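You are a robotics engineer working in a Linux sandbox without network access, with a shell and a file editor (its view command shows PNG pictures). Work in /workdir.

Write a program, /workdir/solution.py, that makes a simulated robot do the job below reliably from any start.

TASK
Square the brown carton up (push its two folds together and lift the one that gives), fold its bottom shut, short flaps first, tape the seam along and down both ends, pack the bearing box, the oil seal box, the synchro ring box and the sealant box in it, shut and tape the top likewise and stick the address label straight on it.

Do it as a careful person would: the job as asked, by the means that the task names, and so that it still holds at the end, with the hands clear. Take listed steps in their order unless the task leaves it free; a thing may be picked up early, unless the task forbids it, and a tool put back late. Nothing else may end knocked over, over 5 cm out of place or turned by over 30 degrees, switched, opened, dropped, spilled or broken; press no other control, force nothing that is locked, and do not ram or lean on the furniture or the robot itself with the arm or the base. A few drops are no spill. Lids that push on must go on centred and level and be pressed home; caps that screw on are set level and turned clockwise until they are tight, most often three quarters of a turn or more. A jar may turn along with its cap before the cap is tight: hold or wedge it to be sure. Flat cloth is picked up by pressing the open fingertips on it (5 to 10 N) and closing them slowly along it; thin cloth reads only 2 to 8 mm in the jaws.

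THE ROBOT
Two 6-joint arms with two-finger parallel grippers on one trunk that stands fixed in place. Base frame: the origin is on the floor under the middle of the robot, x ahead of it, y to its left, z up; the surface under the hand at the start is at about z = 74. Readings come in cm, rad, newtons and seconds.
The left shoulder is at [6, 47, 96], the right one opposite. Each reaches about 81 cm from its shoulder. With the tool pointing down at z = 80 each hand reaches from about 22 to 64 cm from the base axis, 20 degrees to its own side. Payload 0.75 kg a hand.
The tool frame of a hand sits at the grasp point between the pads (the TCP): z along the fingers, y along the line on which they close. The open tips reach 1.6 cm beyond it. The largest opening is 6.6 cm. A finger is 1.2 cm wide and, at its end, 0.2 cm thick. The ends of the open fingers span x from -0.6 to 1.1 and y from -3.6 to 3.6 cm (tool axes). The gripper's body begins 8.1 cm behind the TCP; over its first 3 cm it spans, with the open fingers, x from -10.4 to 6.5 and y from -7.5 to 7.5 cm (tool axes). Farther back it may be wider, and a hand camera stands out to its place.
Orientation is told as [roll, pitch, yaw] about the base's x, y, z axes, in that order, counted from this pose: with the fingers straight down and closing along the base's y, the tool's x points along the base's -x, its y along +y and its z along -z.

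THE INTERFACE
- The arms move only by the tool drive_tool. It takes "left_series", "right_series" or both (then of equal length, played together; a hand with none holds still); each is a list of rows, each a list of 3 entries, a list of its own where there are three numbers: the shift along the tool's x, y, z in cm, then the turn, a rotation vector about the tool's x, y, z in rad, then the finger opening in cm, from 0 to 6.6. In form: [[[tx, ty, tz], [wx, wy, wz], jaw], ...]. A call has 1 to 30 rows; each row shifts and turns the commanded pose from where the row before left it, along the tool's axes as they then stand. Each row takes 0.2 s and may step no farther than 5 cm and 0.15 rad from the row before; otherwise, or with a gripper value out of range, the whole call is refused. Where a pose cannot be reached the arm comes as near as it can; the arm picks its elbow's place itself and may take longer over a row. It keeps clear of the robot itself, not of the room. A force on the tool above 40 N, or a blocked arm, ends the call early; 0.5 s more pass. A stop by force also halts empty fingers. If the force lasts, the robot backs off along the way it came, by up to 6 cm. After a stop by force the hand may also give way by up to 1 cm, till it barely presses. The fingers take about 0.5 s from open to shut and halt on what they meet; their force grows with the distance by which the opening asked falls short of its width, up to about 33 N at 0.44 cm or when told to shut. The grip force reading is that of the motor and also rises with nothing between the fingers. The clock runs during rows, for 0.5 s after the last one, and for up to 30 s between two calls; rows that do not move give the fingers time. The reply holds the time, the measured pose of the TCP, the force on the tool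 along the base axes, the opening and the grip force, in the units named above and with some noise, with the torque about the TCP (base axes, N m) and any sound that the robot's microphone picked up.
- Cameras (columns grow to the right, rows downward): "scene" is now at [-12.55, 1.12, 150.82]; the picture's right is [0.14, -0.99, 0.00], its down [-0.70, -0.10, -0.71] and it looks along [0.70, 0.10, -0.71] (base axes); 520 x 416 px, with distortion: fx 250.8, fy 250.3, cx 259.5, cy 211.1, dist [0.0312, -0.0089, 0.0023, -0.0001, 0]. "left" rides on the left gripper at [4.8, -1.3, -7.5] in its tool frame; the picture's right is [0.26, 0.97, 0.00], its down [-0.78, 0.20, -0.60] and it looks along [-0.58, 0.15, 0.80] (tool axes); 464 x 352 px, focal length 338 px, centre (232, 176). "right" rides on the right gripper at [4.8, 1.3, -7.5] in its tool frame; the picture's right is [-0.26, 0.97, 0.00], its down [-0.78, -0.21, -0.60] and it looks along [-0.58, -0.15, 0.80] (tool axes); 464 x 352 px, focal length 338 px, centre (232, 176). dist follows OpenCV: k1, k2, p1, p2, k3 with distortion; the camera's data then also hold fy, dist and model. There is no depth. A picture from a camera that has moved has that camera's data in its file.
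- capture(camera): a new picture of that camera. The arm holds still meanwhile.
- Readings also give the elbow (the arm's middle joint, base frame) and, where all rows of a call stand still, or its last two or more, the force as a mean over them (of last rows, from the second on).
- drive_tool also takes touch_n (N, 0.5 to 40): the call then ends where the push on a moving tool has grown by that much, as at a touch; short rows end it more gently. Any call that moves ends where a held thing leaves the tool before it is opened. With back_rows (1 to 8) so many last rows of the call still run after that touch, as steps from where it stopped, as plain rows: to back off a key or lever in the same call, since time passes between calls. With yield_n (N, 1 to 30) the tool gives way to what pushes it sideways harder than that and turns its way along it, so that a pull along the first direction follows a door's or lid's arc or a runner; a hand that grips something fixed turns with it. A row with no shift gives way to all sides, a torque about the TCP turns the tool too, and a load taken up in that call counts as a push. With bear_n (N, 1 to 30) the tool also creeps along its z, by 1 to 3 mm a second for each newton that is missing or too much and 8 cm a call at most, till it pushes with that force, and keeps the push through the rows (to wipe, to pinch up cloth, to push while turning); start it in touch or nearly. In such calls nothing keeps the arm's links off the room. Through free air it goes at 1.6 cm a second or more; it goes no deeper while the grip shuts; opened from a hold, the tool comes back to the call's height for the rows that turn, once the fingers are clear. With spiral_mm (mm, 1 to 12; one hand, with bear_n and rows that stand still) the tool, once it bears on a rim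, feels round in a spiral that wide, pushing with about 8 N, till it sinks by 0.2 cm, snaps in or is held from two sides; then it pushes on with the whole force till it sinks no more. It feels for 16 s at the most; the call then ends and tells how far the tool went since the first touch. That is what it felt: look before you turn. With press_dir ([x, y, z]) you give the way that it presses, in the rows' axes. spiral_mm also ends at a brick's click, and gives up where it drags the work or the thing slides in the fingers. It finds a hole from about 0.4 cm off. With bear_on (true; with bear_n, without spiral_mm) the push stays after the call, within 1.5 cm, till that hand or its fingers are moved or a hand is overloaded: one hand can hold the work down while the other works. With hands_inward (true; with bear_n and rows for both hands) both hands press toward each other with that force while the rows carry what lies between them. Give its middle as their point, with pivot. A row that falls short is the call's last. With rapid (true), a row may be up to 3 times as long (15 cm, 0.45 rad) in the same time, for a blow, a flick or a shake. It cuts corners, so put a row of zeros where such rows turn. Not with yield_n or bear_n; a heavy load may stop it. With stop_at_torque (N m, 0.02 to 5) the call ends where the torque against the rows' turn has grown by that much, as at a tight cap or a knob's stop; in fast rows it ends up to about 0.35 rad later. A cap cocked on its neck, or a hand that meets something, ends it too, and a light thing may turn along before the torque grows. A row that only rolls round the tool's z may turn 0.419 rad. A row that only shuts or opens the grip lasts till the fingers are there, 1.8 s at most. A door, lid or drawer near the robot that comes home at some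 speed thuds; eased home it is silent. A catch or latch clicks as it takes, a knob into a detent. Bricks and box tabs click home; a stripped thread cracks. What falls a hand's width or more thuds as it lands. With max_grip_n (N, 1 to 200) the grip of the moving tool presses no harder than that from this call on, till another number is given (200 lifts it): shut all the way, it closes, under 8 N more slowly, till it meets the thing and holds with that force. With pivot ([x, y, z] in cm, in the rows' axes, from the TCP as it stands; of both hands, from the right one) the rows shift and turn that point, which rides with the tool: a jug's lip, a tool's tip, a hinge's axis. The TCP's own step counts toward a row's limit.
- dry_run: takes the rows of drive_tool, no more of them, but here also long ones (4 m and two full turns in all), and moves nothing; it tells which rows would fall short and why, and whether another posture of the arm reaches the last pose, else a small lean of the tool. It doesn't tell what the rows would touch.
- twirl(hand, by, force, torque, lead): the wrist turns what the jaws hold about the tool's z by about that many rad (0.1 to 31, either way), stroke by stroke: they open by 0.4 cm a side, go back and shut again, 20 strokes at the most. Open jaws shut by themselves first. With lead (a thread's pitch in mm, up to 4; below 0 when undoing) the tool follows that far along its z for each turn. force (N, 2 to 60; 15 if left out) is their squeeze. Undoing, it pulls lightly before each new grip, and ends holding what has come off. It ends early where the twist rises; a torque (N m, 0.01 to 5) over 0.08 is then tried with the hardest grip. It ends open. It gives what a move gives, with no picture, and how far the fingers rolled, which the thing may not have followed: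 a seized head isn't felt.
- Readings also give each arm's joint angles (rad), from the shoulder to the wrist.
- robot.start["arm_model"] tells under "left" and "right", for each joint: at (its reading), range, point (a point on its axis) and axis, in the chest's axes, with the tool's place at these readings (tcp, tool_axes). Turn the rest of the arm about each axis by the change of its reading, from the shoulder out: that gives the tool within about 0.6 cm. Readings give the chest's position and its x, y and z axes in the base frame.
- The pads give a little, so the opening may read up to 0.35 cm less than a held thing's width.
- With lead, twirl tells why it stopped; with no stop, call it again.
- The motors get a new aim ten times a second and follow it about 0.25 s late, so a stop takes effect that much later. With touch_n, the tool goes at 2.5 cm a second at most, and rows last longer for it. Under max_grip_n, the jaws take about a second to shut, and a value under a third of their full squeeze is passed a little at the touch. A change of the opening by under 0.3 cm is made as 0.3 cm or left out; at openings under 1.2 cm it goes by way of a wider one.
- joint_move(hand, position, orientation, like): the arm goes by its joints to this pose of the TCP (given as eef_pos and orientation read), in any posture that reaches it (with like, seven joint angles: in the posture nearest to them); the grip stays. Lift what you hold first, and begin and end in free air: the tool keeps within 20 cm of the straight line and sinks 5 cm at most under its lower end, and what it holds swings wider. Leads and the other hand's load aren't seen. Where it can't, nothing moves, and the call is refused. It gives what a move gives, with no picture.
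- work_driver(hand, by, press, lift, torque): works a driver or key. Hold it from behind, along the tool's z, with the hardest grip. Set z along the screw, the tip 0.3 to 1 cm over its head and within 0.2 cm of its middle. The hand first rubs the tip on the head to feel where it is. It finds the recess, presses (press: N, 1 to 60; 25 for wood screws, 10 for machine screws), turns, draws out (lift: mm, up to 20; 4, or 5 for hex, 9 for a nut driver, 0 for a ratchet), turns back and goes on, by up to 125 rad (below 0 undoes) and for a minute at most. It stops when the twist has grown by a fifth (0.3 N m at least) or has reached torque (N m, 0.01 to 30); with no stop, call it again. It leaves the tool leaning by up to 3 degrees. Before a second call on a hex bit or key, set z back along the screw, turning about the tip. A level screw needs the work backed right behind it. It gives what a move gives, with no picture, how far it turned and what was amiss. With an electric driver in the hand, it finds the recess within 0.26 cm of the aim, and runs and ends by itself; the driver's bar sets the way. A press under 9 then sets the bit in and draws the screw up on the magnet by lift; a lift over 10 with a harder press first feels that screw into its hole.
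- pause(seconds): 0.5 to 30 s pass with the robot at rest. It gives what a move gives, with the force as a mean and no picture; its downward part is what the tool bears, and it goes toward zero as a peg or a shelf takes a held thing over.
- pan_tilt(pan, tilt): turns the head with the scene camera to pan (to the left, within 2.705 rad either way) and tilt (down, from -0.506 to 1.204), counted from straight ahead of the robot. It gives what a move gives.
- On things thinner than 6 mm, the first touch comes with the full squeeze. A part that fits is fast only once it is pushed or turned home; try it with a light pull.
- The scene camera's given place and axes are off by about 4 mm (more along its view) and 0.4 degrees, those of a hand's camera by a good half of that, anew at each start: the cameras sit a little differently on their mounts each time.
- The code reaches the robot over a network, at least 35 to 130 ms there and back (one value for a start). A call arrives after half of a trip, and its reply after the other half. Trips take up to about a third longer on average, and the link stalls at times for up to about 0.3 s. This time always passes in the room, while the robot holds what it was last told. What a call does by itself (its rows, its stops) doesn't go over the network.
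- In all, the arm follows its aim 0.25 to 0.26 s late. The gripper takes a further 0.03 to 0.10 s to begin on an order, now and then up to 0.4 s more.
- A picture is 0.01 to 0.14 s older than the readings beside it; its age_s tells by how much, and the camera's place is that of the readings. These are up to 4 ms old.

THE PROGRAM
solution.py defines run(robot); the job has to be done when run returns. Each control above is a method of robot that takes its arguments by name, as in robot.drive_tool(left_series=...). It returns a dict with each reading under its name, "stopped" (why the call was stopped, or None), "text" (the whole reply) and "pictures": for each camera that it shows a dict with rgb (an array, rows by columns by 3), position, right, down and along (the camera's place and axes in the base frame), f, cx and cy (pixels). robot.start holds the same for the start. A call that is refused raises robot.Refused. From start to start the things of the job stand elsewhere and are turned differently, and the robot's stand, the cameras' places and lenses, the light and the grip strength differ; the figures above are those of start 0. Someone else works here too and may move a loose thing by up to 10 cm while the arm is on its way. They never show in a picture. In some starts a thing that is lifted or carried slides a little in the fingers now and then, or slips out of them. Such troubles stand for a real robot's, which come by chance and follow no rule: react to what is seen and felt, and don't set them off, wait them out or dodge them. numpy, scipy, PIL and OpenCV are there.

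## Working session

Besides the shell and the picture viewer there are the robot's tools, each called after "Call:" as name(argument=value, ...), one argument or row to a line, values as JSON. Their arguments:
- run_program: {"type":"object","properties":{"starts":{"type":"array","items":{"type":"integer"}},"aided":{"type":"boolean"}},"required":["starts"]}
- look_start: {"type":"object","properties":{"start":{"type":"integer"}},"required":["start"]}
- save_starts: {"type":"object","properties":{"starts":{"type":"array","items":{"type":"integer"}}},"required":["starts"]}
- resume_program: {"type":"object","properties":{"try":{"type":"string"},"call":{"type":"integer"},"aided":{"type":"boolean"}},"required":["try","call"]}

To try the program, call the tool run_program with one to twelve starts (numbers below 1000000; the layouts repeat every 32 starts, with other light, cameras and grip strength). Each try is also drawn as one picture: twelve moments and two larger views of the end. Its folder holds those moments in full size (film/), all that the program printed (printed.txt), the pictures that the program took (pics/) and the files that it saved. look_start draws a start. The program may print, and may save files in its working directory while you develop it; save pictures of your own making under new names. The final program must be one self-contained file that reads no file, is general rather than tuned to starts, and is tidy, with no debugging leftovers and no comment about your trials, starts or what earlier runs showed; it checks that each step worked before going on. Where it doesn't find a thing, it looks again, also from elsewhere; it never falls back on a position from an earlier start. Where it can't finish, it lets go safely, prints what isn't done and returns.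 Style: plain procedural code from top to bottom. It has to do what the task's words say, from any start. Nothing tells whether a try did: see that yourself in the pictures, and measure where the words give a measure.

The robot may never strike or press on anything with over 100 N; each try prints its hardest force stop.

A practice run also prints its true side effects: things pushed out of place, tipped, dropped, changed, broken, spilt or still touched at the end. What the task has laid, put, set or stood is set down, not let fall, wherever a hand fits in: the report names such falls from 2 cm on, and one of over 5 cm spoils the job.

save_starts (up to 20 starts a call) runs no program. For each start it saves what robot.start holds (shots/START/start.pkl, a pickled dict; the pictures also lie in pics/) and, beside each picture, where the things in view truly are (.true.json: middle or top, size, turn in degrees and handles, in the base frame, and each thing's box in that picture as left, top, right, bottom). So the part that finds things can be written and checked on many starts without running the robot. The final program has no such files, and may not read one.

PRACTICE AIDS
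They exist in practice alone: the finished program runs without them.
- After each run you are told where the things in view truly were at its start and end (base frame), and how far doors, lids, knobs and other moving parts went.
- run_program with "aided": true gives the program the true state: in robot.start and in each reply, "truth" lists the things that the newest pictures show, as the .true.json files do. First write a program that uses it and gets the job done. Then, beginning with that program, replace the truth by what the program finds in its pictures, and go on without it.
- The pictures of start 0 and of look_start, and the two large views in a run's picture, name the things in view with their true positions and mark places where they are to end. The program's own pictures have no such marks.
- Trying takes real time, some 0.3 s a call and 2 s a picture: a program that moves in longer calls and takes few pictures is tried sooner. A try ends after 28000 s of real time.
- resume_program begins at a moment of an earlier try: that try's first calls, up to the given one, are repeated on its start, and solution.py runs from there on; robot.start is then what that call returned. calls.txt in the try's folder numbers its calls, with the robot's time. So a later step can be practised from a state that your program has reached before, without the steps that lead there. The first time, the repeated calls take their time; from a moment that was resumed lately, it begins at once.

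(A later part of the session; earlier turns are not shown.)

```bash
cd /workdir; cat src/a_core.py
```

```text
"""Erect, tape, pack, close and label a carton with a two-armed robot. Lengths in cm, angles in rad."""
import cv2
import numpy as np
from scipy import ndimage, optimize
from scipy.spatial.transform import Rotation

TABLE = 74.0
UP = np.array([0.0, 0.0, 1.0])
HANDS = ('left', 'right')
SIDE = {'left': 1, 'right': -1}

# The arms
SHOULDER = {'left': np.array([6.0, 47.0, 96.0]), 'right': np.array([6.0, -47.0, 96.0])}
UPPER_ARM, FOREARM, WRIST_TO_TCP, ELBOW_KINK = 30.59, 30.0, 20.0, 0.196
TCP_TO_TIP = 1.6
OPEN = 6.6
POINTING_DOWN = np.diag([-1.0, 1.0, -1.0])
# Balls that cover a hand, in tool axes: x, y, z, radius
HAND_BALLS = np.array([[0, s * y, z, r] for s in (-1, 1) for y, z, r in
                       ((0.3, 0.6, 1.0), (3.3, 0.6, 1.0), (1.5, -2, 1.6), (4.0, -2, 1.6), (2, -5.5, 2.3),
                        (4.8, -5.5, 2.3), (2, -10.3, 3.0), (5.4, -10.3, 3.0))]
                      + [[-8, 0, -11, 3.0], [-4.5, 0, -13.5, 3.0], [4.8, 0, -9, 2.2], [0, 0, -15, 3.8], [0, 0, -20, 3.8]])
# Edges of the left arm's foot on the robot's base, as x, y of both ends
BASE_TOP, BASE_COLOUR = 83.3, np.array([1.0, 1.0, 1.04])
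ARM_FOOT = np.array([[2.5, 37.25, 9.5, 37.25], [10.75, 37.55, 15.35, 42.15], [1.5, 37.8, -2.1, 41.4],
                     [3.7, 41.25, 8.3, 41.25], [9.2, 41.5, 12.2, 44.5], [3.1, 41.8, 0.9, 44.0]])

# The carton, measured between its creases
LENGTH, WIDTH, HEIGHT, FLAP, CARD = 22.0, 15.0, 10.1, 7.5, 0.35

state = {}


class Failed(Exception):
    """A step can't be done; the message says which."""


class Again(Failed):
    """A step has not worked, but may when it is begun anew."""


def need(condition, trouble):
    if not condition:
        raise Again(trouble)


# ---------------------------------------------------------------- geometry

def vec(*values):
    return np.array(values, float)


def unit(v):
    return np.asarray(v, float) / np.linalg.norm(v)


def level(v):
    return np.asarray(v, float) * (1, 1, 0)


def heading(angle):
    return vec(np.cos(angle), np.sin(angle), 0)


def bearing(v):
    return np.arctan2(v[1], v[0])


def wrap(angle, period=2 * np.pi):
    return (angle + period / 2) % period - period / 2


def turn(axis, angle):
    return Rotation.from_rotvec(unit(axis) * angle).as_matrix()


def rotvec(R):
    return Rotation.from_matrix(R).as_rotvec()


def frame(z, y):
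    z = unit(z)
    y = unit(y - z * (y @ z))
    return np.stack([np.cross(y, z), y, z], 1)


def tilted(toward, tilt, roll=0.0):
    """Tool axes with the fingers tilted from straight down toward a level direction, closing level at roll 0."""
    return frame(-UP * np.cos(tilt) + toward * np.sin(tilt), np.cross(UP, toward)) @ turn(UP, roll)


def tip_at(point, R, *jaw):
    """The pose that has the middle of the fingertips at a point."""
    return (np.asarray(point, float) - TCP_TO_TIP * R[:, 2], R) + jaw


# ---------------------------------------------------------------- kinematics

def joints_for(hand, p, R, flip=False):
    """Waist, shoulder, elbow and three wrist angles for a pose."""
    wrist = p - WRIST_TO_TCP * R[:, 2] - SHOULDER[hand]
    bend = np.arccos(np.clip((wrist @ wrist - UPPER_ARM ** 2 - FOREARM ** 2) / (2 * UPPER_ARM * FOREARM), -1, 1))
    lean = (np.arctan2(np.hypot(*wrist[:2]), wrist[2])
            - np.arctan2(FOREARM * np.sin(bend), UPPER_ARM + FOREARM * np.cos(bend)))
    M = (turn(UP, bearing(wrist)) @ turn((0, 1, 0), lean + bend)).T @ R
    twist, pitch, roll = np.arctan2(M[1, 2], M[0, 2]), np.arccos(np.clip(M[2, 2], -1, 1)), np.arctan2(M[2, 1], -M[2, 0])
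    if flip:
        twist, pitch, roll = wrap(twist + np.pi), -pitch, wrap(roll + np.pi)
    return vec(bearing(wrist), lean - ELBOW_KINK, bend + ELBOW_KINK, twist, pitch, roll)


def slack(hand, p, R, flip=False):
    """How far a pose is inside the joint ranges; below 0 it is out of reach."""
    q = joints_for(hand, p, R, flip)
    return min(1.2 - q[1], q[2] - 0.55, 3.05 - q[2], 3.05 - abs(q[3]), 2.15 - q[4], q[4] + 1.8, 3.05 - abs(q[5]))


def comfort(hand, poses, flip=False):
    """How far a series of poses keeps from the joints' limits, and from making a joint jump."""
    q = np.array([joints_for(hand, *pose[:2], flip) for pose in poses])
    return min(min(slack(hand, *pose[:2], flip) for pose in poses), 0.3 * (1.3 - np.abs(np.diff(q, axis=0)).max()))


def arm_at(hand, q):
    """TCP, tool axes and the forearm's direction for rows of joint angles."""
    q = np.atleast_2d(q)
    upper = Rotation.from_euler('ZY', np.stack([q[:, 0], q[:, 1] + ELBOW_KINK], 1)).as_matrix()
    fore = Rotation.from_euler('ZY', np.stack([q[:, 0], q[:, 1] + q[:, 2]], 1)).as_matrix()
    R = fore @ Rotation.from_euler('ZYZ', q[:, 3:]).as_matrix()
    p = SHOULDER[hand] + UPPER_ARM * upper[:, :, 2] + FOREARM * fore[:, :, 2] + WRIST_TO_TCP * R[:, :, 2]
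    return p, R, fore[:, :, 2]


def arm_balls(hand, q):
    """Centres (rows by balls by 3) and radii of balls that cover the hand and forearm."""
    p, R, fore = arm_at(hand, q)
    centres = p[:, None] + np.einsum('nij,kj->nki', R, HAND_BALLS[:, :3])
    forearm = centres[:, -1:] - fore[:, None] * vec(6, 12, 18, 24, 30)[:, None]
    return np.concatenate([centres, forearm], 1), np.r_[HAND_BALLS[:, 3], [3.6] * 5]


def plan_distance(points, *names):
    """How far points are from the nearest of some obstacles, seen from above."""
    return np.min([np.linalg.norm(np.maximum(np.abs(level(points - middle) @ axes) - np.asarray(size) / 2, 0), axis=-1)
                   for middle, axes, size in map(state['obstacles'].get, names)], 0)


def clearance(hand, q, names=None):
    """For rows of joint angles, the least distance to the other arm, and to all obstacles or the named ones."""
    centres, radii = arm_balls(hand, q)
    nearest = np.full(len(centres), 99.0)
    for middle, axes, size in map(state['obstacles'].get, names or state['obstacles']):
        outside = np.abs((centres - middle) @ axes) - np.asarray(size) / 2
        distance = np.linalg.norm(np.maximum(outside, 0), axis=2) + np.minimum(outside.max(2), 0)
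        nearest = np.minimum(nearest, (distance - radii).min(1))
    others, other_radii = arm_balls(other(hand), joints(other(hand)))
    between = np.linalg.norm(centres[:, :, None] - others[0], axis=3) - radii[:, None] - other_radii
    return np.minimum(nearest, between.min((1, 2)))


# ---------------------------------------------------------------- readings

def other(hand):
    return 'left' if hand == 'right' else 'right'


def measured(hand):
    reply = state['reply']
    return (np.array(reply[hand + '_eef_pos'], float),
            Rotation.from_euler('xyz', reply[hand + '_orientation']).as_matrix() @ POINTING_DOWN)


def tip(hand):
    p, R = measured(hand)
    return p + TCP_TO_TIP * R[:, 2]


def gap(hand):
    return state['reply'][hand + '_finger_gap']


def joints(hand):
    q = state['reply'][hand + '_joint angles']
    sign = -SIDE[hand]
    return vec(sign * q[0], q[1], q[3], sign * q[4], q[5], sign * q[6])


# ---------------------------------------------------------------- motion
# For each hand, 'goal' is the pose wanted, 'trim' the shift and turn added to it against sag and
# friction, 'sag' the part of that which it needs in free air, and 'aim' the pose that the robot was last told.

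def begin(robot):
    state.update(robot=robot, reply=robot.start, goal={}, aim={}, trim={}, sag={}, heard='', jaw={h: OPEN for h in HANDS})
    state.update({'camera error': np.zeros(6), 'white balance': 1.0, 'fallen': set(), 'packed': {}})
    state['obstacles'] = {'table': (vec(60, 0, TABLE - 10), np.eye(3), (200, 300, 20)),
                          'robot base': (vec(-2.2, 0, 73.3), np.eye(3), (40, 120, 20)),
                          'leaflet and wall': (vec(92, 0, 90), np.eye(3), (40, 300, 32))}
    for hand in HANDS:
        restart(hand, measured(hand))


def restart(hand, pose):
    state['goal'][hand] = state['aim'][hand] = pose
    state['trim'][hand] = np.zeros(6)
    state['sag'][hand] = 0.0


def drive(paths, **options):
    """Play rows of (position, axes, opening) for one hand or both; returns why the robot stopped, if it did."""
    for first in range(0, max(map(len, paths.values())), 30):
        series = {}
        for hand, path in paths.items():
            rows = []
            for p1, R1, jaw in path[first:first + 30]:
                p, R = state['aim'][hand]
                rows.append([(R.T @ (p1 - p)).tolist(), rotvec(R.T @ R1).tolist(), float(jaw)])
                state['aim'][hand] = (p1, R1)
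            series[hand + '_series'] = rows
        reply = state['reply'] = state['robot'].drive_tool(**series, **options)
        state['heard'] += ''.join(line for line in reply['text'].splitlines() if line.startswith('heard'))
        if reply['stopped'] or 'out of reach' in reply['text']:
            for hand in paths:
                restart(hand, measured(hand))
            if reply['stopped']:
                keep_pressing([hand for hand in HANDS if hand not in paths])
            return reply['stopped'] or 'out of reach'
    return None


def keep_pressing(hands):
    """A stop lets both arms go slack; give a hand that had no part in it its push back."""
    for hand in hands:
        (p, R), (p_now, R_now) = state['aim'][hand], measured(hand)
        step = [(R_now.T @ (p - state['sag'][hand] * UP - p_now) / 4).tolist(), [0.0] * 3, float(state['jaw'][hand])]
        state['aim'][hand] = (p, R_now)
        state['reply'] = state['robot'].drive_tool(**{hand + '_series': [step] * 4})
        if state['reply']['stopped']:
            for either in HANDS:
                restart(either, measured(either))


def move(speed=12.0, spin=0.6, **arguments):
    """Straight moves: left= and right= take a pose (position, axes[, opening]) or a list of them."""
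    routes = {h: arguments.pop(h) for h in HANDS if h in arguments}
    routes = {h: [route] if isinstance(route, tuple) else route for h, route in routes.items()}
    last = {h: state['aim'][h] for h in routes}
    paths = {h: [] for h in routes}
    for i in range(max(map(len, routes.values()))):
        steps = {}
        for hand, route in routes.items():
            p, R, *jaw = route[min(i, len(route) - 1)]
            state['goal'][hand], trim = (p, R), state['trim'][hand]
            state['jaw'][hand] = jaw[0] if jaw else state['jaw'][hand]
            R = Rotation.from_rotvec(trim[3:]).as_matrix() @ R
            steps[hand] = (p + trim[:3] - last[hand][0], rotvec(last[hand][1].T @ R))
        seconds = max(max(np.linalg.norm(d) / speed, np.linalg.norm(w) / spin) for d, w in steps.values())
        count = max(1, int(np.ceil(seconds / 0.2)))
        for hand, (d, w) in steps.items():
            p, R = last[hand][:2]
            paths[hand] += [(p + d * k / count, R @ Rotation.from_rotvec(w * k / count).as_matrix(), state['jaw'][hand])
                            for k in range(1, count + 1)]
            last[hand] = paths[hand][-1]
    return drive(paths, **arguments)


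def correct(hand, pressing=(), gain=0.8):
    """Add what the hand misses its goal by to its trim, except along the directions in which it presses."""
    (p, R), (p_now, R_now) = state['goal'][hand], measured(hand)
    miss = p - p_now
    for direction in pressing:
        miss = miss - direction * (miss @ direction)
    limit = np.repeat([6.5, 0.15], 3)
    state['trim'][hand] = np.clip(state['trim'][hand] + gain * np.r_[miss, rotvec(R @ R_now.T)], -limit, limit)
    if not pressing:
        state['sag'][hand] = np.clip(state['trim'][hand][2], 0, 1.3)


def steer(hand, poses, speed=8.0, pressing=()):
    """Go through the poses one call at a time, correcting after each. Joint friction alone can stop a call, so
    a stopped one is tried once more."""
    for pose in poses:
        trim = state['trim'][hand]
        if move(speed, **{hand: pose}):
            state['trim'][hand] = trim
            if move(speed / 2, **{hand: pose}):
                return
        correct(hand, pressing)


def stand_firm(hand):
    """Let a hand that presses on something push back against what moves it aside."""
    if np.linalg.norm(level(measured(hand)[0] - state['goal'][hand][0])) > 0.25:
        correct(hand, [UP], 1.0)
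        move(5, **{hand: state['goal'][hand]})


def press_down(hand, depth=4.2):
    """Aim a hand that rests on something so far below where it is, or less far where that is too much.
    Where it then stands becomes its goal."""
    goal, trim = state['goal'][hand], state['trim'][hand].copy()
    for _ in range(5):
        trim[2] = measured(hand)[0][2] - depth - goal[0][2]
        state['trim'][hand] = trim.copy()
        if move(4, **{hand: goal}):
            depth *= 0.85
        elif measured(hand)[0][2] - state['aim'][hand][0][2] > depth - 0.4:
            break
    aside = level(measured(hand)[0] - state['goal'][hand][0])
    state['goal'][hand] = shifted(hand, aside)
    state['trim'][hand][:3] -= aside


def bear_down(hand, pose):
    """Keep the push that the hand exerts, and add to it till the hand is down at the pose."""
    state['trim'][hand][:3] = state['aim'][hand][0] - pose[0]
    for _ in range(4):
        move(5, **{hand: pose})
        if measured(hand)[0][2] < pose[0][2] + 0.15:
            break
        correct(hand, gain=1.0)


def shifted(hand, by, *jaw):
    p, R = state['goal'][hand]
    return (p + by, R) + jaw


def withdraw(hand, *shifts):
    """Take a hand away through shifts from where it is; where the arm can't go straight, by its joints."""
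    p, R = state['goal'][hand]
    if move(8, **{hand: [(p + shift, R) for shift in shifts]}):
        for shift in shifts:
            if (p + shift)[2] > measured(hand)[0][2] + 1:
                joint_move(hand, raised(hand, joints_for(hand, p + shift, R, joints(hand)[4] < 0), 0))


def set_jaw(hand, opening, **options):
    state['jaw'][hand] = opening
    return drive({hand: [state['aim'][hand] + (opening,)] * 4}, **options)


def joint_move(hand, q):
    """Go to joint angles along a straight line in joint space, in halves where the robot refuses the whole."""
    p, R, _ = arm_at(hand, q)
    sign = -SIDE[hand]
    like = [float(a) for a in (sign * q[0], q[1], 0.0, q[2], sign * q[3], q[4], sign * q[5])]
    try:
        state['reply'] = state['robot'].joint_move(
            hand=hand, position=p[0].tolist(), like=like,
            orientation=Rotation.from_matrix(R[0] @ POINTING_DOWN).as_euler('xyz').tolist())
    except state['robot'].Refused as refusal:
        if np.abs(q - joints(hand)).max() < 0.4:
            raise Again('the %s arm has no way on: %s' % (hand, refusal))
        joint_move(hand, (q + joints(hand)) / 2)
        joint_move(hand, q)
        return
    restart(hand, measured(hand) if state['reply']['stopped'] else (p[0], R[0]))
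    if state['reply']['stopped']:
        keep_pressing([other(hand)])


def raised(hand, q, lift):
    """Joint angles with the tool higher up, and drawn toward the shoulder as far as that takes."""
    p, R, _ = arm_at(hand, q)
    wrist = p[0] - WRIST_TO_TCP * R[0][:, 2] + lift * UP - SHOULDER[hand]
    wrist[:2] *= min(1.0, np.sqrt(max(57.0 ** 2 - wrist[2] ** 2, 400)) / np.hypot(*wrist[:2]))
    lifted = joints_for(hand, SHOULDER[hand] + wrist + WRIST_TO_TCP * R[0][:, 2], R[0], q[4] < 0)
    if np.abs(lifted[3:] - q[3:]).max() > 1.2 or lifted[4] > 2.1 or np.abs(lifted[3:]).max() > 3.05:
        lifted[3:] = q[3:]
    return lifted


def travel(hand, pose, flip=False):
    """Go from free air to a pose in free air, lifting the way as far as it takes to pass clear of everything."""
    if slack(hand, *pose[:2], flip) < -0.1:
        raise Failed('the %s arm does not reach %s' % (hand, np.round(pose[0])))
    start, end = joints(hand), joints_for(hand, *pose[:2], flip)
    along = np.linspace(0, 1, 24)[:, None]
    at_start, at_end = clearance(hand, start)[0], clearance(hand, end)[0]
    best = None
    for first, second in sorted(((a, b) for a in range(0, 36, 7) for b in range(0, 36, 7)), key=sum):
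        stops = [start] + [raised(hand, q, lift) for q, lift in ((start, first), (end, second)) if lift] + [end]
        q = np.concatenate([a + (b - a) * along for a, b in zip(stops, stops[1:])])
        wanted = np.minimum(4.0, np.minimum(at_start - 0.5 + 6 * np.abs(q - start).max(1),
                                            at_end - 0.5 + 6 * np.abs(q - end).max(1)))
        spare = (clearance(hand, q) - wanted).min()
        if best is None or spare > best[0]:
            best = (spare, stops)
        if spare >= 0:
            break
    for q in best[1][1:]:
        joint_move(hand, q)
    if len(pose) > 2 and pose[2] != state['jaw'][hand]:
        set_jaw(hand, pose[2])


def park(hand):
    """Put a hand up at its own side, out of the way and out of the scene camera's view of the work."""
    place = vec(30, 50 * SIDE[hand], 108)
    if np.linalg.norm(measured(hand)[0] - place) > 5:
        travel(hand, (place, tilted(heading(0), 0.5)))


def viewing(hand, eye, target):
    """The most comfortable pose that has a hand's camera at one point, looking at another."""
    place, along = vec(4.8, -1.3 * SIDE[hand], -7.5), vec(-0.58, 0.15 * SIDE[hand], 0.8)
    mount = frame(along, vec(0, 1, 0))
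    axes = [frame(target - eye, vec(0.6, 0.8, 0)) @ turn(UP, spin) @ mount.T for spin in np.arange(0, 6.2, 0.3)]
    return max(((eye - R @ place, R) for R in axes),
               key=lambda pose: min(slack(hand, *pose), 0.05 * clearance(hand, joints_for(hand, *pose))[0]))


def feel_table(hand, pose, heights=(3.0, 1.5)):
    """Lower a hand to a pose that rests on the table; returns how much higher it reads there than expected."""
    p, R = pose[:2]
    steer(hand, [(p + z * UP, R) for z in heights])
    sunk = []
    for z in np.arange(heights[-1] - 0.7, -3.0, -0.5):
        height = measured(hand)[0][2]
        stopped = move(5, **{hand: (p + z * UP, R)})
        sunk.append(height - measured(hand)[0][2])
        if stopped or sunk[-1] < 0.1 and (max(sunk) > 0.25 or len(sunk) > 2):
            break
    return measured(hand)[0][2] - p[2]
```

```bash
cd /workdir; cat src/b_see.py src/b_things.py
```

```text
# ---------------------------------------------------------------- pictures
# Things are found by fitting models of them, made of flat four-cornered faces, to the edges in a picture.

HEAD_PAN, HEAD_TILT = -0.1, 0.85
# A colour's bounds: weights for log(red / green) and log(green / blue), and the least weighted sum
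COLOURS = {'red': ((1, -0.55, 0.25), (1, 0, 0.3)),
           'orange': ((0, 1, 0.6), (1, 0, 0.33)),
           'yellow': ((-1.8, 1, 0.2), (1, 0.1, 0.0)),
           'green': ((-1, 0, 0.12), (0, 1, -0.03)),
           'blue': ((0, -1, 0.16), (-1, 0, 0.05))}


def project(picture, points):
    d = (np.asarray(points) - picture['position']) @ np.array([picture[k] for k in ('right', 'down', 'along')]).T
    x, y = d[..., 0] / np.maximum(d[..., 2], 0.1), d[..., 1] / np.maximum(d[..., 2], 0.1)
    if 'dist' in picture:
        k1, k2, p1, p2, k3 = picture['dist']
        r2 = np.minimum(x * x + y * y, 3.0)
        s = 1 + r2 * (k1 + r2 * (k2 + r2 * k3))
        x, y = x * s + 2 * p1 * x * y + p2 * (r2 + 2 * x * x), y * s + p1 * (r2 + 2 * y * y) + 2 * p2 * x * y
    return np.stack([picture['cx'] + picture['f'] * x, picture['cy'] + picture.get('fy', picture['f']) * y], -1)


def pixels_per_cm(picture, point):
    return picture['f'] / max(1.0, (point - picture['position']) @ picture['along'])


def sample(image, pixels):
    rows = pixels.astype(np.float32).reshape(-1, pixels.shape[-2], 2)
    return cv2.remap(image, rows, None, cv2.INTER_LINEAR).reshape(pixels.shape[:-1] + image.shape[2:])


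def turn_head(pan):
    state['reply'] = state['robot'].pan_tilt(pan=pan, tilt=HEAD_TILT)


def remounted(picture, error):
    """The picture's data with its camera shifted and turned by a small error, given in the camera's axes."""
    axes = np.array([picture[k] for k in ('right', 'down', 'along')])
    right, down, along = Rotation.from_rotvec(error[3:]).as_matrix().T @ axes
    return dict(picture, position=picture['position'] + error[:3] @ axes, right=right, down=down, along=along)


def look(camera='scene'):
    """A new picture, with its colours and its edges. An edge is a vector at twice the angle of its normal."""
    picture = state['robot'].capture(camera=camera)['pictures'][camera]
    picture = remounted(picture, state['camera error'] * (camera == 'scene'))
    rgb = picture['rgb'] * np.float32(state['white balance'] if camera == 'scene' else 1)
    smooth = cv2.GaussianBlur(rgb, (0, 0), 0.7)
    picture['hsv'] = cv2.cvtColor(smooth / 255, cv2.COLOR_RGB2HSV)
    picture['chroma'] = -np.diff(np.log(smooth + 6), axis=2)
    shades = cv2.transform(np.log(rgb + 12), np.float32([[0.33, 0.33, 0.33], [2, -2, 0], [1, 0.5, -1.5]]))
    shades = cv2.GaussianBlur(shades, (0, 0), 0.8)
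    gx, gy = (cv2.Sobel(shades, -1, a, 1 - a, scale=1 / 8) for a in (1, 0))
    edges = np.dstack([(gx * gx - gy * gy).sum(2), 2 * (gx * gy).sum(2)])
    strength = np.hypot(edges[..., 0], edges[..., 1])
    edges /= (cv2.dilate(strength, np.ones((3, 3))) + 3 * np.median(strength[::3, ::3]))[..., None]
    picture['clear'] = np.ones(rgb.shape[:2], np.float32)
    if camera == 'scene':
        for hand in HANDS:
            centres, radii = arm_balls(hand, joints(hand))
            for centre, radius in zip(centres[0], radii):
                pixel = tuple(int(a) for a in np.clip(project(picture, centre), -999, 999))
                cv2.circle(picture['clear'], pixel, int(radius * pixels_per_cm(picture, centre) + 0.5), 0, -1)
        dark = (picture['hsv'][..., 1] < 0.2) & (picture['hsv'][..., 2] < 0.6)
        picture['clear'][cv2.dilate(dark.astype(np.uint8), np.ones((5, 5))) == 0] = 1
    picture['edges'] = {0: edges * picture['clear'][..., None]}
    return picture


def coloured(picture, colour):
    first, second = (picture['chroma'] @ np.float32(bound[:2]) > bound[2] for bound in COLOURS[colour])
    return (first & second).astype(np.uint8)


def whitish(picture):
    hsv = picture['hsv']
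    return ((hsv[..., 1] < 0.25) & (hsv[..., 2] > 0.85 * np.percentile(hsv[::2, ::2, 2], 99))).astype(np.uint8)


def cuboid(middle, size):
    """The six faces of an upright box, its top last."""
    square = vec((-1, -1), (1, -1), (1, 1), (-1, 1))
    faces = [np.roll(np.c_[square, [side] * 4], axis, 1) for axis in (1, 2, 0) for side in (-1, 1)]
    return np.asarray(middle) + np.array(faces) * np.asarray(size) / 2


def line(p, q, count):
    """The outline of a straight edge."""
    return np.linspace(p, q, 2 * count + 1)[1::2], np.tile(np.subtract(q, p) / count, (count, 1))


def circle(middle, radius, count=24):
    """The outline of a level circle."""
    angles = np.linspace(0, 2 * np.pi, count, endpoint=False)
    ring = np.stack([np.cos(angles), np.sin(angles), 0 * angles], 1) * radius
    return middle + ring, np.cross(UP, ring) * 2 * np.pi / count


def joined(outlines):
    return [np.concatenate(part) for part in zip(*outlines)]


def outline(faces, eye, step=1.0):
    """Points along the edges of faces that an eye sees, each with the piece of edge that it stands for."""
    starts, sides = faces.reshape(-1, 3), (np.roll(faces, -1, 1) - faces).reshape(-1, 3)
    _, once = np.unique(np.round(2 * starts + sides, 1) + 0.0, axis=0, return_index=True)
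    starts, sides = starts[once], sides[once]
    counts = np.ceil(np.linalg.norm(sides, axis=1) / step).astype(int)
    index = np.repeat(np.arange(len(sides)), counts)
    pieces = sides[index] / counts[index, None]
    points = starts[index] + pieces * (np.arange(len(index)) - (np.cumsum(counts) - counts)[index] + 0.5)[:, None]
    rays = (eye - points) / np.linalg.norm(eye - points, axis=1, keepdims=True)
    a, b = faces[:, 1] - faces[:, 0], faces[:, 3] - faces[:, 0]
    into_face = np.linalg.inv(np.stack([a, b, np.cross(a, b)], 2))
    origin = (points - faces[:, :1]) @ into_face.transpose(0, 2, 1)
    way = rays @ into_face.transpose(0, 2, 1)
    distance = -origin[..., 2] / np.where(np.abs(way[..., 2]) < 1e-9, 1e-9, way[..., 2])
    hit = origin[..., :2] + distance[..., None] * way[..., :2]
    seen = ~((distance > 0.2) & (np.abs(hit - 0.5).max(2) < 0.5)).any(0)
    return points[seen], pieces[seen]


def rigid(faces, step=1.0):
    return lambda eye: outline(faces, eye, step)


def agreement(picture, points, pieces, blur=0, shifts=np.zeros((1, 3))):
    """For each shift of an outline, how many pixels of it lie on edges; also how many pixels of it are in view."""
    blur = round(2 * blur) / 2 if blur > 0.6 else 0
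    if blur not in picture['edges']:
        picture['edges'][blur] = cv2.GaussianBlur(picture['edges'][0], (0, 0), blur)
    pixels = project(picture, points)
    dx, dy = (project(picture, points + pieces) - pixels).T
    length = np.hypot(dx, dy) + 1e-6
    wanted = np.stack([dy * dy - dx * dx, -2 * dx * dy], 1) / length[:, None]
    found = sample(picture['edges'][blur], project(picture, points + shifts[:, None]))
    return found.reshape(len(shifts), -1) @ wanted.ravel(), length @ sample(picture['clear'], pixels) + 1e-6


def fit_place(picture, model, middle, yaw, reach, swing, step=1.0):
    """Slide and turn a model, up to reach and swing from a guess, to where it fits the edges best.
    model(eye) gives its outline in its own axes. Returns the middle, the yaw and the share of outline found."""
    def search(middle, yaws, reach, step):
        steps = np.arange(-round(reach / step), round(reach / step) + 1) * step
        shifts = np.stack(np.meshgrid(steps, steps, [0.0]), -1).reshape(-1, 3)
        found = []
        for i, angle in enumerate(yaws):
            Q = turn(UP, angle)
            if i == 0 or step == first_step:
                points, pieces = model((picture['position'] - middle) @ Q)
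            every = 2 if len(shifts) > 100 else 1
            on_edges, in_view = agreement(picture, middle + points[::every] @ Q.T, pieces[::every] @ Q.T,
                                          0.6 * step * pixels_per_cm(picture, middle), shifts)
            found.append((on_edges.max() / in_view, middle + shifts[on_edges.argmax()], angle))
        return sorted(found, key=lambda entry: -entry[0])

    first_step = step
    radius = np.linalg.norm(level(model(picture['position'] - middle)[0]), axis=1).max()
    count = np.ceil(swing * radius / (1.5 * step))
    results = []
    for share, middle, yaw in search(middle, yaw + np.linspace(-swing, swing, int(2 * count + 1)), reach, step)[:3]:
        for step in first_step * vec(0.45, 0.25, 0.1):
            share, middle, yaw = search(middle, yaw + vec(0, -1.6, 1.6) * step / radius, 2 * step, step)[0]
        results.append((middle, yaw, share))
    return max(results, key=lambda result: result[2])


def fit_edges(picture, model, guess, spread, blurs):
    """The parameters, within about their spread of a guess, for which the outline model(parameters) lies best on
    the edges; also the share of it that is found."""
    def cost(x, blur):
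        on_edges, in_view = agreement(picture, *model(guess + x * spread), blur)
        return 0.003 * x @ x - on_edges[0] / in_view

    x = np.zeros(len(guess))
    for blur in blurs:
        simplex = x + 0.7 * blur / blurs[0] * (np.eye(len(x) + 1)[:, 1:] - 0.3)
        fit = optimize.minimize(cost, x, (blur,), 'Nelder-Mead', options=dict(initial_simplex=simplex, maxfev=60, xatol=0.02))
        x = fit.x
    return guess + x * spread, -fit.fun


def fit_silhouette(picture, rim, corners, guess, spread):
    """The parameters for which the hull of corners(parameters) passes through the rim pixels, and by how many
    pixels it misses them. Spread tells how far each parameter is likely to be from the guess."""
    def misses(parameters):
        pixels = project(picture, corners(parameters))
        hull = pixels[cv2.convexHull(pixels.astype(np.float32), returnPoints=False)[:, 0]]
        sides = np.roll(hull, -1, 0) - hull
        normals = sides[:, ::-1] * (1, -1) / (np.linalg.norm(sides, axis=1, keepdims=True) + 1e-9)
        return np.r_[(rim @ normals.T - (hull * normals).sum(1)).max(1), 3 * (parameters - guess) / spread]

    parameters = guess
    for loss, scale in (('soft_l1', 5.0), ('cauchy', 1.5)):
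        fit = optimize.least_squares(misses, parameters, loss=loss, f_scale=scale, x_scale=spread, max_nfev=15, ftol=1e-3)
        parameters = fit.x
    return parameters, np.median(np.abs(fit.fun))


def patches(picture, mask, z, region, bridge, area):
    """The middles of a mask's patches of about an area, seen on a level plane within a region (x, y, reach).
    Gaps narrower than the bridge don't part a patch."""
    step = 0.3
    steps = np.arange(-region[2], region[2], step)
    grid = np.stack(np.broadcast_arrays(region[0] + steps[:, None], region[1] + steps, z), -1)
    plan = (sample(mask.astype(np.float32), project(picture, grid)) > 0.5).astype(np.uint8)
    count, labels = cv2.connectedComponents(cv2.dilate(plan, np.ones((int(bridge / step) | 1,) * 2)))
    found = []
    for label in np.flatnonzero(np.bincount(labels[plan > 0], minlength=count) > 12):
        hull = cv2.moments(cv2.convexHull(np.argwhere((labels == label) & (plan > 0)).astype(np.float32)))
        if 0.25 * area < hull['m00'] * step ** 2 < 2.5 * area:
            found.append(grid[0, 0] + step * vec(hull['m10'], hull['m01'], 0) / hull['m00'])
    return found


def share_in(picture, mask, points):
    """The share of points, of those in view, that fall in a mask."""
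    pixels = project(picture, points).reshape(-1, 2)
    clear = sample(picture['clear'], pixels)
    return sample(mask.astype(np.float32), pixels) @ clear / (clear.sum() + 1e-6)


def calibrate():
    """Find how the scene camera sits on its mount from where it sees the feet of the robot's own arms."""
    state['camera error'] = np.zeros(6)
    picture = look()
    base = np.array([(x, y, BASE_TOP) for x in range(2, 16) for y in range(-30, 30)])
    grey = np.median(sample(picture['rgb'], project(picture, base)), 0) / BASE_COLOUR
    state['white balance'] = grey.mean() / grey
    steps = np.arange(-1.8, 1.8, 0.07)
    shifts = np.stack(np.meshgrid(steps, steps, [0.0]), -1).reshape(-1, 3)
    feet, seen = [], []
    for side in (1, -1):
        ends = np.insert(ARM_FOOT.reshape(-1, 2, 2) * (1, side), 2, BASE_TOP, axis=2)
        points, pieces = joined(line(p, q, 10) for p, q in ends)
        on_edges, in_view = agreement(picture, points, pieces, 1.0, shifts)
        if in_view > 40 and on_edges.max() > 0.25 * in_view:
            feet.append(points.mean(0))
            seen.append(project(picture, feet[-1] + shifts[on_edges.argmax()]))
    if feet:
        spread = vec(0.2, 0.2, 0.3, 0.004, 0.004, 0.004)
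        state['camera error'] = optimize.least_squares(
            lambda error: np.r_[(project(remounted(picture, error), feet) - seen).ravel() / 0.35, error / spread],
            np.zeros(6), x_scale=spread).x


def seek(what, finder, free_hands=HANDS):
    """Look for a thing with the scene camera; failing that, take the free hands away and look from other sides."""
    for pan in (None, HEAD_PAN + 0.35, HEAD_PAN - 0.35, HEAD_PAN):
        if pan is not None:
            for hand in free_hands:
                park(hand)
            turn_head(pan)
        found = finder(look())
        if found is not None:
            if pan not in (None, HEAD_PAN):
                turn_head(HEAD_PAN)
            return found
    raise Failed('%s is nowhere to be seen' % what)


# ---------------------------------------------------------------- seeing the carton
# state['carton'] tells where and how the carton is expected: the place on the table under its middle, its yaw, its
# attitude and its shape. The shape, in degrees, is the angle between the walls, the fold of each of the four upper
# flaps, and the fold of the lower ones.

FLAP_NAMES = ('right', 'far', 'left', 'near')
STANDING = np.eye(3)
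LYING = np.array([[1.0, 0, 0], [0, 0, -1], [0, 1, 0]])
ON_END = np.array([[0.0, 0, -1], [0, 1, 0], [1, 0, 0]])


def carton_faces(carton):
    """The walls and flaps, each wall followed by its two flaps, around the carton's place and along its yaw."""
    a, b = (LENGTH + CARD) * heading(0), WIDTH * heading(np.radians(carton['walls'])) + vec(0, CARD, 0)
    corners = np.array([-a - b, a - b, a + b, b - a]) / 2
    faces = []
    for i, name in enumerate(FLAP_NAMES):
        p, q = corners[i], corners[(i + 1) % 4]
        along, height = unit(q - p), HEIGHT / 2 - CARD * (i % 2)
        faces.append([p - height * UP, q - height * UP, q + height * UP, p + height * UP])
        for end, angle in ((1, np.radians(carton[name])), (-1, np.radians(carton['lower']))):
            hinge = np.array([p + 0.3 * along, q - 0.3 * along]) + end * (height + CARD / 2 * np.sin(angle)) * UP
            width = FLAP * (end * np.cos(angle) * UP + np.sin(angle) * vec(-along[1], along[0], 0))
            faces.append([hinge[0], hinge[1], hinge[1] + width, hinge[0] + width])
    faces = np.array(faces) @ carton['attitude'].T
    return faces + (0.1 - faces[..., 2].min()) * UP


def fit_carton(picture, carton, ranges, reach, swing):
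    """Fit the carton's place and yaw, and those angles of its shape that have ranges to be sought in."""
    def merit(trial):
        faces = trial['place'] + carton_faces(trial) @ turn(UP, trial['yaw']).T
        on_edges, in_view = agreement(picture, *outline(faces, picture['position'], 1.5))
        return on_edges[0] - 0.2 * in_view

    for step in (1.0, 0.5):
        place, yaw, share = fit_place(picture, rigid(carton_faces(carton), 1.5), carton['place'], carton['yaw'],
                                      reach, swing, step)
        carton = dict(carton, place=place, yaw=yaw, share=share)
        for name, (low, high) in ranges.items():
            angles = np.arange(low, high + 1, 3.0) if step == 1 else np.clip(carton[name] + vec(-3, -1.5, 0, 1.5, 3), low, high)
            carton = max((dict(carton, **{name: angle}) for angle in angles), key=merit)
        reach, swing = 1.0, 0.04
    return carton


def find_carton(picture, ranges, reach=11.0, swing=0.45):
    """The carton as expected, or moved by up to reach and swing; or None."""
    expected = state['carton']
    guesses = [expected]
    if 'walls' in ranges and expected['attitude'][2, 2] == 0:
        guesses += [dict(expected, walls=angle) for angle in np.arange(ranges['walls'][0] + 2, ranges['walls'][1], 16)
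                    if abs(angle - expected['walls']) > 10]
    best = fit_carton(picture, expected, ranges, 2.0, 0.08)
    for guess in guesses:
        if best['share'] > 0.38 and guess is not expected:
            break
        best = max(best, fit_carton(picture, guess, ranges, reach, swing), key=lambda fit: fit['share'] + 0.02 * (fit is best))
    #D saw(best, ranges)
    return best if best['share'] > 0.27 else None


def note_carton(carton):
    state['carton'] = carton
    corners, Q = carton_faces(carton).reshape(-1, 3), turn(UP, carton['yaw'])
    state['obstacles']['carton'] = (carton['place'] + Q @ (corners.max(0) + corners.min(0)) / 2, Q, np.ptp(corners, axis=0) + 1)


def expect_carton(**changes):
    note_carton(dict(state['carton'], **changes))


def see_carton(free_hands=(), **ranges):
    note_carton(seek('the carton', lambda picture: find_carton(picture, ranges), free_hands))


def confirm_carton():
    """Look once more before touching the carton, as someone may have moved it meanwhile."""
    before = state['carton']
    see_carton()
    if np.linalg.norm(state['carton']['place'] - before['place']) + 10 * abs(state['carton']['yaw'] - before['yaw']) > 1.5:
        raise Again('the carton has been moved')
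    note_carton(before)


def confirm_attitude(before):
    """See that the carton has been turned as expected, and has not stayed as it was before."""
    picture = look()
    now, then = (fit_carton(picture, carton, {}, 11.0, 0.45) for carton in (state['carton'], before))
    #D print('attitude %.2f was %.2f' % (now['share'], then['share']))
    if then['share'] > max(now['share'], 0.27):
        note_carton(then)
        raise Again('the carton has slipped')


def carton_pose():
    """The middle of the carton's walls, and the level direction of its yaw."""
    carton = state['carton']
    return carton['place'] + carton_faces(carton)[::3, :, 2].mean() * UP, heading(carton['yaw'])


# ---------------------------------------------------------------- seeing the other things

# Each box's colour and size. A box that has been found is given by the middle of its top, its yaw, and its size
# as it lies; one that has slipped out of a hand, as state['fallen'] tells, may stand on its edge.
BOXES = {'bearing box': ('blue', (5.2, 5.2, 2.2)),
         'oil seal box': ('yellow', (5.5, 5.5, 2.0)),
         'synchro ring box': ('green', (5.6, 5.6, 3.0)),
         'sealant box': ('red', (11.5, 3.4, 2.8))}
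BOARD = (20.0, 26.0, 0.9)
LABEL_LENGTH, LABEL_WIDTH, FEEDER = 11.4, 7.6, (11.8, 12.0, 7.5)
# The tape gun's frame has its origin in the roller, x from the handle toward the roller and z along the roller.
ROLLER_RADIUS, GUN_HALF_WIDTH = 1.2, 2.9
HANDLE = cuboid((-22.8, 3.3, 0), (13.4, 2.2, 3.1))
ROLL = vec(-10.7, 6.05, 0)


def find_box(picture, name, region, floor=TABLE + BOARD[2]):
    colour, (length, width, height) = BOXES[name]
    mask = coloured(picture, colour)
    with_print = mask | cv2.dilate(mask, np.ones((9, 9))) & (picture['hsv'][..., 1] < 0.18)
    found = []
    for size in [(length, width, height)] + [(length, height, width)] * (name in state['fallen']):
        for spot in patches(picture, mask, floor + size[2] / 2, region, 3.6, 45):
            spot = (patches(picture, with_print, spot[2], (*spot[:2], size[0] / 2 + 4), 3.6, 45) + [spot])[0]
            middle, yaw, share = fit_place(picture, rigid(cuboid(size[2] / 2 * UP, size)), level(spot) + floor * UP, 0.0, 0.3,
                                           np.pi / (4 if size[0] == size[1] else 2), 0.3)
            inside, around = (middle + outline(cuboid(size[2] / 2 * UP, np.add(size, margin)), picture['position'] - middle)[0]
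                              @ turn(UP, yaw).T for margin in (-0.8, 4.0))
            found.append((share + share_in(picture, with_print, inside) - 2 * share_in(picture, mask, around) - 0.05 * size[2],
                          middle + size[2] * UP, yaw, size))
    best = max(found, key=lambda entry: entry[0], default=(0,))
    #D if DBGV: print(name, [(round(f[0],2), f[1][:2].round(), f[3][2]) for f in found])
    return best[1:] if best[0] > 0.23 else None


def find_gun(picture, region):
    """The roller's middle and the axes of the gun as it lies on the table, or None."""
    def model(eye):
        return joined((outline(HANDLE - ROLL, eye), circle(2.65 * UP, 5.35), circle(2.65 * UP, 3.6),
                       circle(2.65 * UP - ROLL, ROLLER_RADIUS, 8)))

    red, orange = coloured(picture, 'red'), coloured(picture, 'orange')
    for hub in patches(picture, red, TABLE + 5.5, region, 0, 40):
        if share_in(picture, orange, circle(hub, 4.5)[0]) > 0.5:
            middle, yaw, share = fit_place(picture, model, level(hub) + (TABLE + GUN_HALF_WIDTH) * UP, 0.0, 2.0, 0.9, 0.7)
            G = turn(UP, yaw)
            #D if DBGV: print('gun', share, share_in(picture, red, middle + (0.8 * HANDLE[-1] + 0.2 * HANDLE[-1].mean(0) - ROLL) @ G.T))
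            if share > 0.25:
                return middle - G @ ROLL, G
    return None


def grip_on_gun(hold):
    """The hand's pose in the gun's frame. A hold is the TCP's distance from the roller, and how far the handle at
    the TCP and the roller lie beyond the TCP along the fingers."""
    swing = np.arcsin(np.clip((hold[2] - hold[1]) / hold[0], -0.9, 0.9))
    return vec(-hold[0], 3.3, hold[1]), (turn((0, 1, 0), swing) @ POINTING_DOWN).T


def held_gun(hold):
    """The roller's middle and the gun's axes for a hold, as the right hand stands."""
    (p, R), (grip, axes) = measured('right'), grip_on_gun(hold)
    G = R @ axes.T
    return p - G @ grip, G


def see_handle(hold):
    """The hold on the gun as the hand's camera sees it, or None."""
    picture = look('right')
    p, R = measured('right')
    front = np.array([(x, 3.3 + y * side, z) for x in (-24.5, -16.1) for side in (-1, 1) for y, z in ((0.8, 1.55), (1.1, 1.2), (1.1, -1.2))])

    def corners(trial):
        grip, axes = grip_on_gun(trial)
        return p + trial[4] * R[:, 1] + (front - grip) @ (R @ turn(UP, trial[3]) @ axes.T).T

    red = cv2.morphologyEx(coloured(picture, 'red') & (picture['hsv'][..., 1] > 0.55), cv2.MORPH_OPEN, np.ones((9, 9)))
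    rims = [rim[:, 0] for rim in cv2.findContours(red, cv2.RETR_EXTERNAL, cv2.CHAIN_APPROX_NONE)[0] if rim[..., 1].min() < 3]
    rim = max(rims, key=len, default=[])
    if len(rim) < 300:
        return None
    found, miss = fit_silhouette(picture, rim[rim.min(1) > 3][::4], corners, np.r_[hold, 0, 0], vec(1, 1, 3, 0.1, 0.2))
    #D print('   handle', found.round(2), 'miss %.1f' % miss)
    return found[:3] if miss < 3 else None


def see_held_gun(hold):
    """The hold on the gun as the scene camera sees it, edge on, and the share of its outline that is found."""
    picture = look()
    roller, G = held_gun(hold)
    edges = [outline(HANDLE, (picture['position'] - roller) @ G), line((0.8, -0.9, -2.4), (0.8, -0.9, 2.4), 8)]
    for side in (-2.4, 2.4):
        edges += [line((0, -1.2, side), (-6, 1, side), 8), line((-7, 2, side), (-13, 1, side), 8)]
    points, pieces = joined(edges)

    def model(trial):
        roller, G = held_gun(trial)
        return roller + points @ G.T, pieces @ G.T

    return max((fit_edges(picture, model, hold + vec(0, 0, aside), vec(0.8, 0.8, 1.5), (2.5, 1.0)) for aside in (-2.5, 0, 2.5)),
               key=lambda fit: fit[1])


def see_box_closely(hand, name, top, yaw, size):
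    """The middle of a box's top and its yaw as a hand's camera sees it from close by, or None."""
    picture = look(hand)
    body = cuboid(-size[2] / 2 * UP, size)[-2:].reshape(-1, 3)
    corners = lambda place, margin=0.0: place[:3] + (body + margin * level(np.sign(body))) @ turn(UP, place[3]).T
    near = np.zeros(picture['rgb'].shape[:2], np.uint8)
    cv2.fillConvexPoly(near, cv2.convexHull(project(picture, corners(np.r_[top, yaw], 2.5)).astype(np.int32)), 1)
    mask = cv2.morphologyEx(coloured(picture, BOXES[name][0]) & near, cv2.MORPH_OPEN, np.ones((5, 5)))
    if mask.sum() < 3 * pixels_per_cm(picture, top) ** 2:
        return None
    cv2.fillConvexPoly(near, cv2.convexHull(cv2.findNonZero(mask)), 2)
    rim = np.argwhere((near == 2) & ndimage.binary_dilation(near < 2) & (cv2.dilate(mask, np.ones((5, 5))) > 0))[::4, ::-1]
    place, miss = fit_silhouette(picture, rim, corners, np.r_[top, yaw], vec(2, 2, 0.5, 0.3))
    #D if DBGV: print('close', name, place - np.r_[top, yaw], 'miss %.1f' % miss, len(rim))
    return (place[:3], place[3]) if miss < 4 else None


def find_label(picture, z, region, yaw=0.0):
    """The middle of the label, lying level at a height, and the direction of its length; or None."""
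    white, face = whitish(picture), cuboid((0, 0, 0), (LABEL_LENGTH, LABEL_WIDTH, 0))[-1:]
    found = []
    for spot in patches(picture, white, z, region, 1.2, 86):
        middle, angle, share = fit_place(picture, rigid(face, 0.7), spot, yaw, 2.0, 0.7, 0.5)
        inside, around = (middle + outline(face * scale, picture['position'])[0] @ turn(UP, angle).T for scale in (0.85, 1.3))
        found.append((share + share_in(picture, white, inside) - 2 * share_in(picture, white, around), middle, heading(angle)))
    best = max(found, key=lambda entry: entry[0], default=(0,))
    #D if DBGV: print('label', [(round(f[0],2), f[1][:2].round()) for f in found])
    return best[1:] if best[0] > 0.7 else None


def see_gun(free_hands=HANDS):
    roller, G = state['gun'] = seek('the tape gun', lambda picture: find_gun(picture, (50, -48, 30)), free_hands)
    state['obstacles']['gun'] = (roller + G @ vec(-7.4, 5.1, 0), G, (17.2, 12.6, 2 * GUN_HALF_WIDTH))
    state['obstacles']['handle'] = (roller + G @ HANDLE.mean((0, 1)), G, np.ptp(HANDLE, axis=(0, 1)))


def see_label():
    middle, along = state['label'] = seek('the label', lambda picture: find_label(picture, TABLE + FEEDER[2], (63, 6, 28)))
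    state['obstacles']['feeder'] = (middle + 2.6 * along - FEEDER[2] / 2 * UP, turn(UP, bearing(along)), FEEDER)


def loose_box(picture, name):
    """A box on the board or on the table, or None."""
    found = find_box(picture, name, (44, 6, 38))
    if found and 'board' in state['obstacles'] and plan_distance(found[0], 'board') > 1:
        found = find_box(picture, name, (*found[0][:2], 10), TABLE)
    inside = found and np.abs((found[0] - state['carton']['place']) @ turn(UP, state['carton']['yaw']))[:2] < (12, 8.5)
    return None if found is None or inside.all() else found


def see_box(name):
    return seek('the ' + name, lambda picture: loose_box(picture, name))


def see_board():
    """Find the boxes, and the board that they lie on."""
    picture = look()
    for name in BOXES:
        top, yaw, size = loose_box(picture, name) or see_box(name)
        state['obstacles'][name] = (top - size[2] / 2 * UP, turn(UP, yaw), size)
    middle = level(np.mean([state['obstacles'][name][0] for name in BOXES], 0)) + TABLE * UP
    middle, yaw, _ = fit_place(picture, rigid(cuboid(BOARD[2] / 2 * UP, BOARD)[-1:]), middle, 0.0, 3.0, np.pi / 2)
    state['obstacles']['board'] = (middle + 2 * UP, turn(UP, yaw), BOARD[:2] + (4.0,))
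    #D print('board', middle, np.degrees(yaw).round(), true_of('order board'))


def survey():
    """Take the arms out of view and find everything."""
    for hand in HANDS:
        park(hand)
    turn_head(HEAD_PAN)
    calibrate()
    state['carton'] = dict.fromkeys(FLAP_NAMES + ('lower',), 0.0)
    state['carton'].update(walls=2.0, attitude=LYING, place=vec(43, -22, TABLE), yaw=-1.5)
    note_carton(seek('the carton', lambda picture: find_carton(picture, {}, 20.0, 0.75)))
    see_gun()
    see_label()
    see_board()
    #D print('gun', state['obstacles']['gun'][0], 'label', state['label'][0], 'work place', free_place())
```

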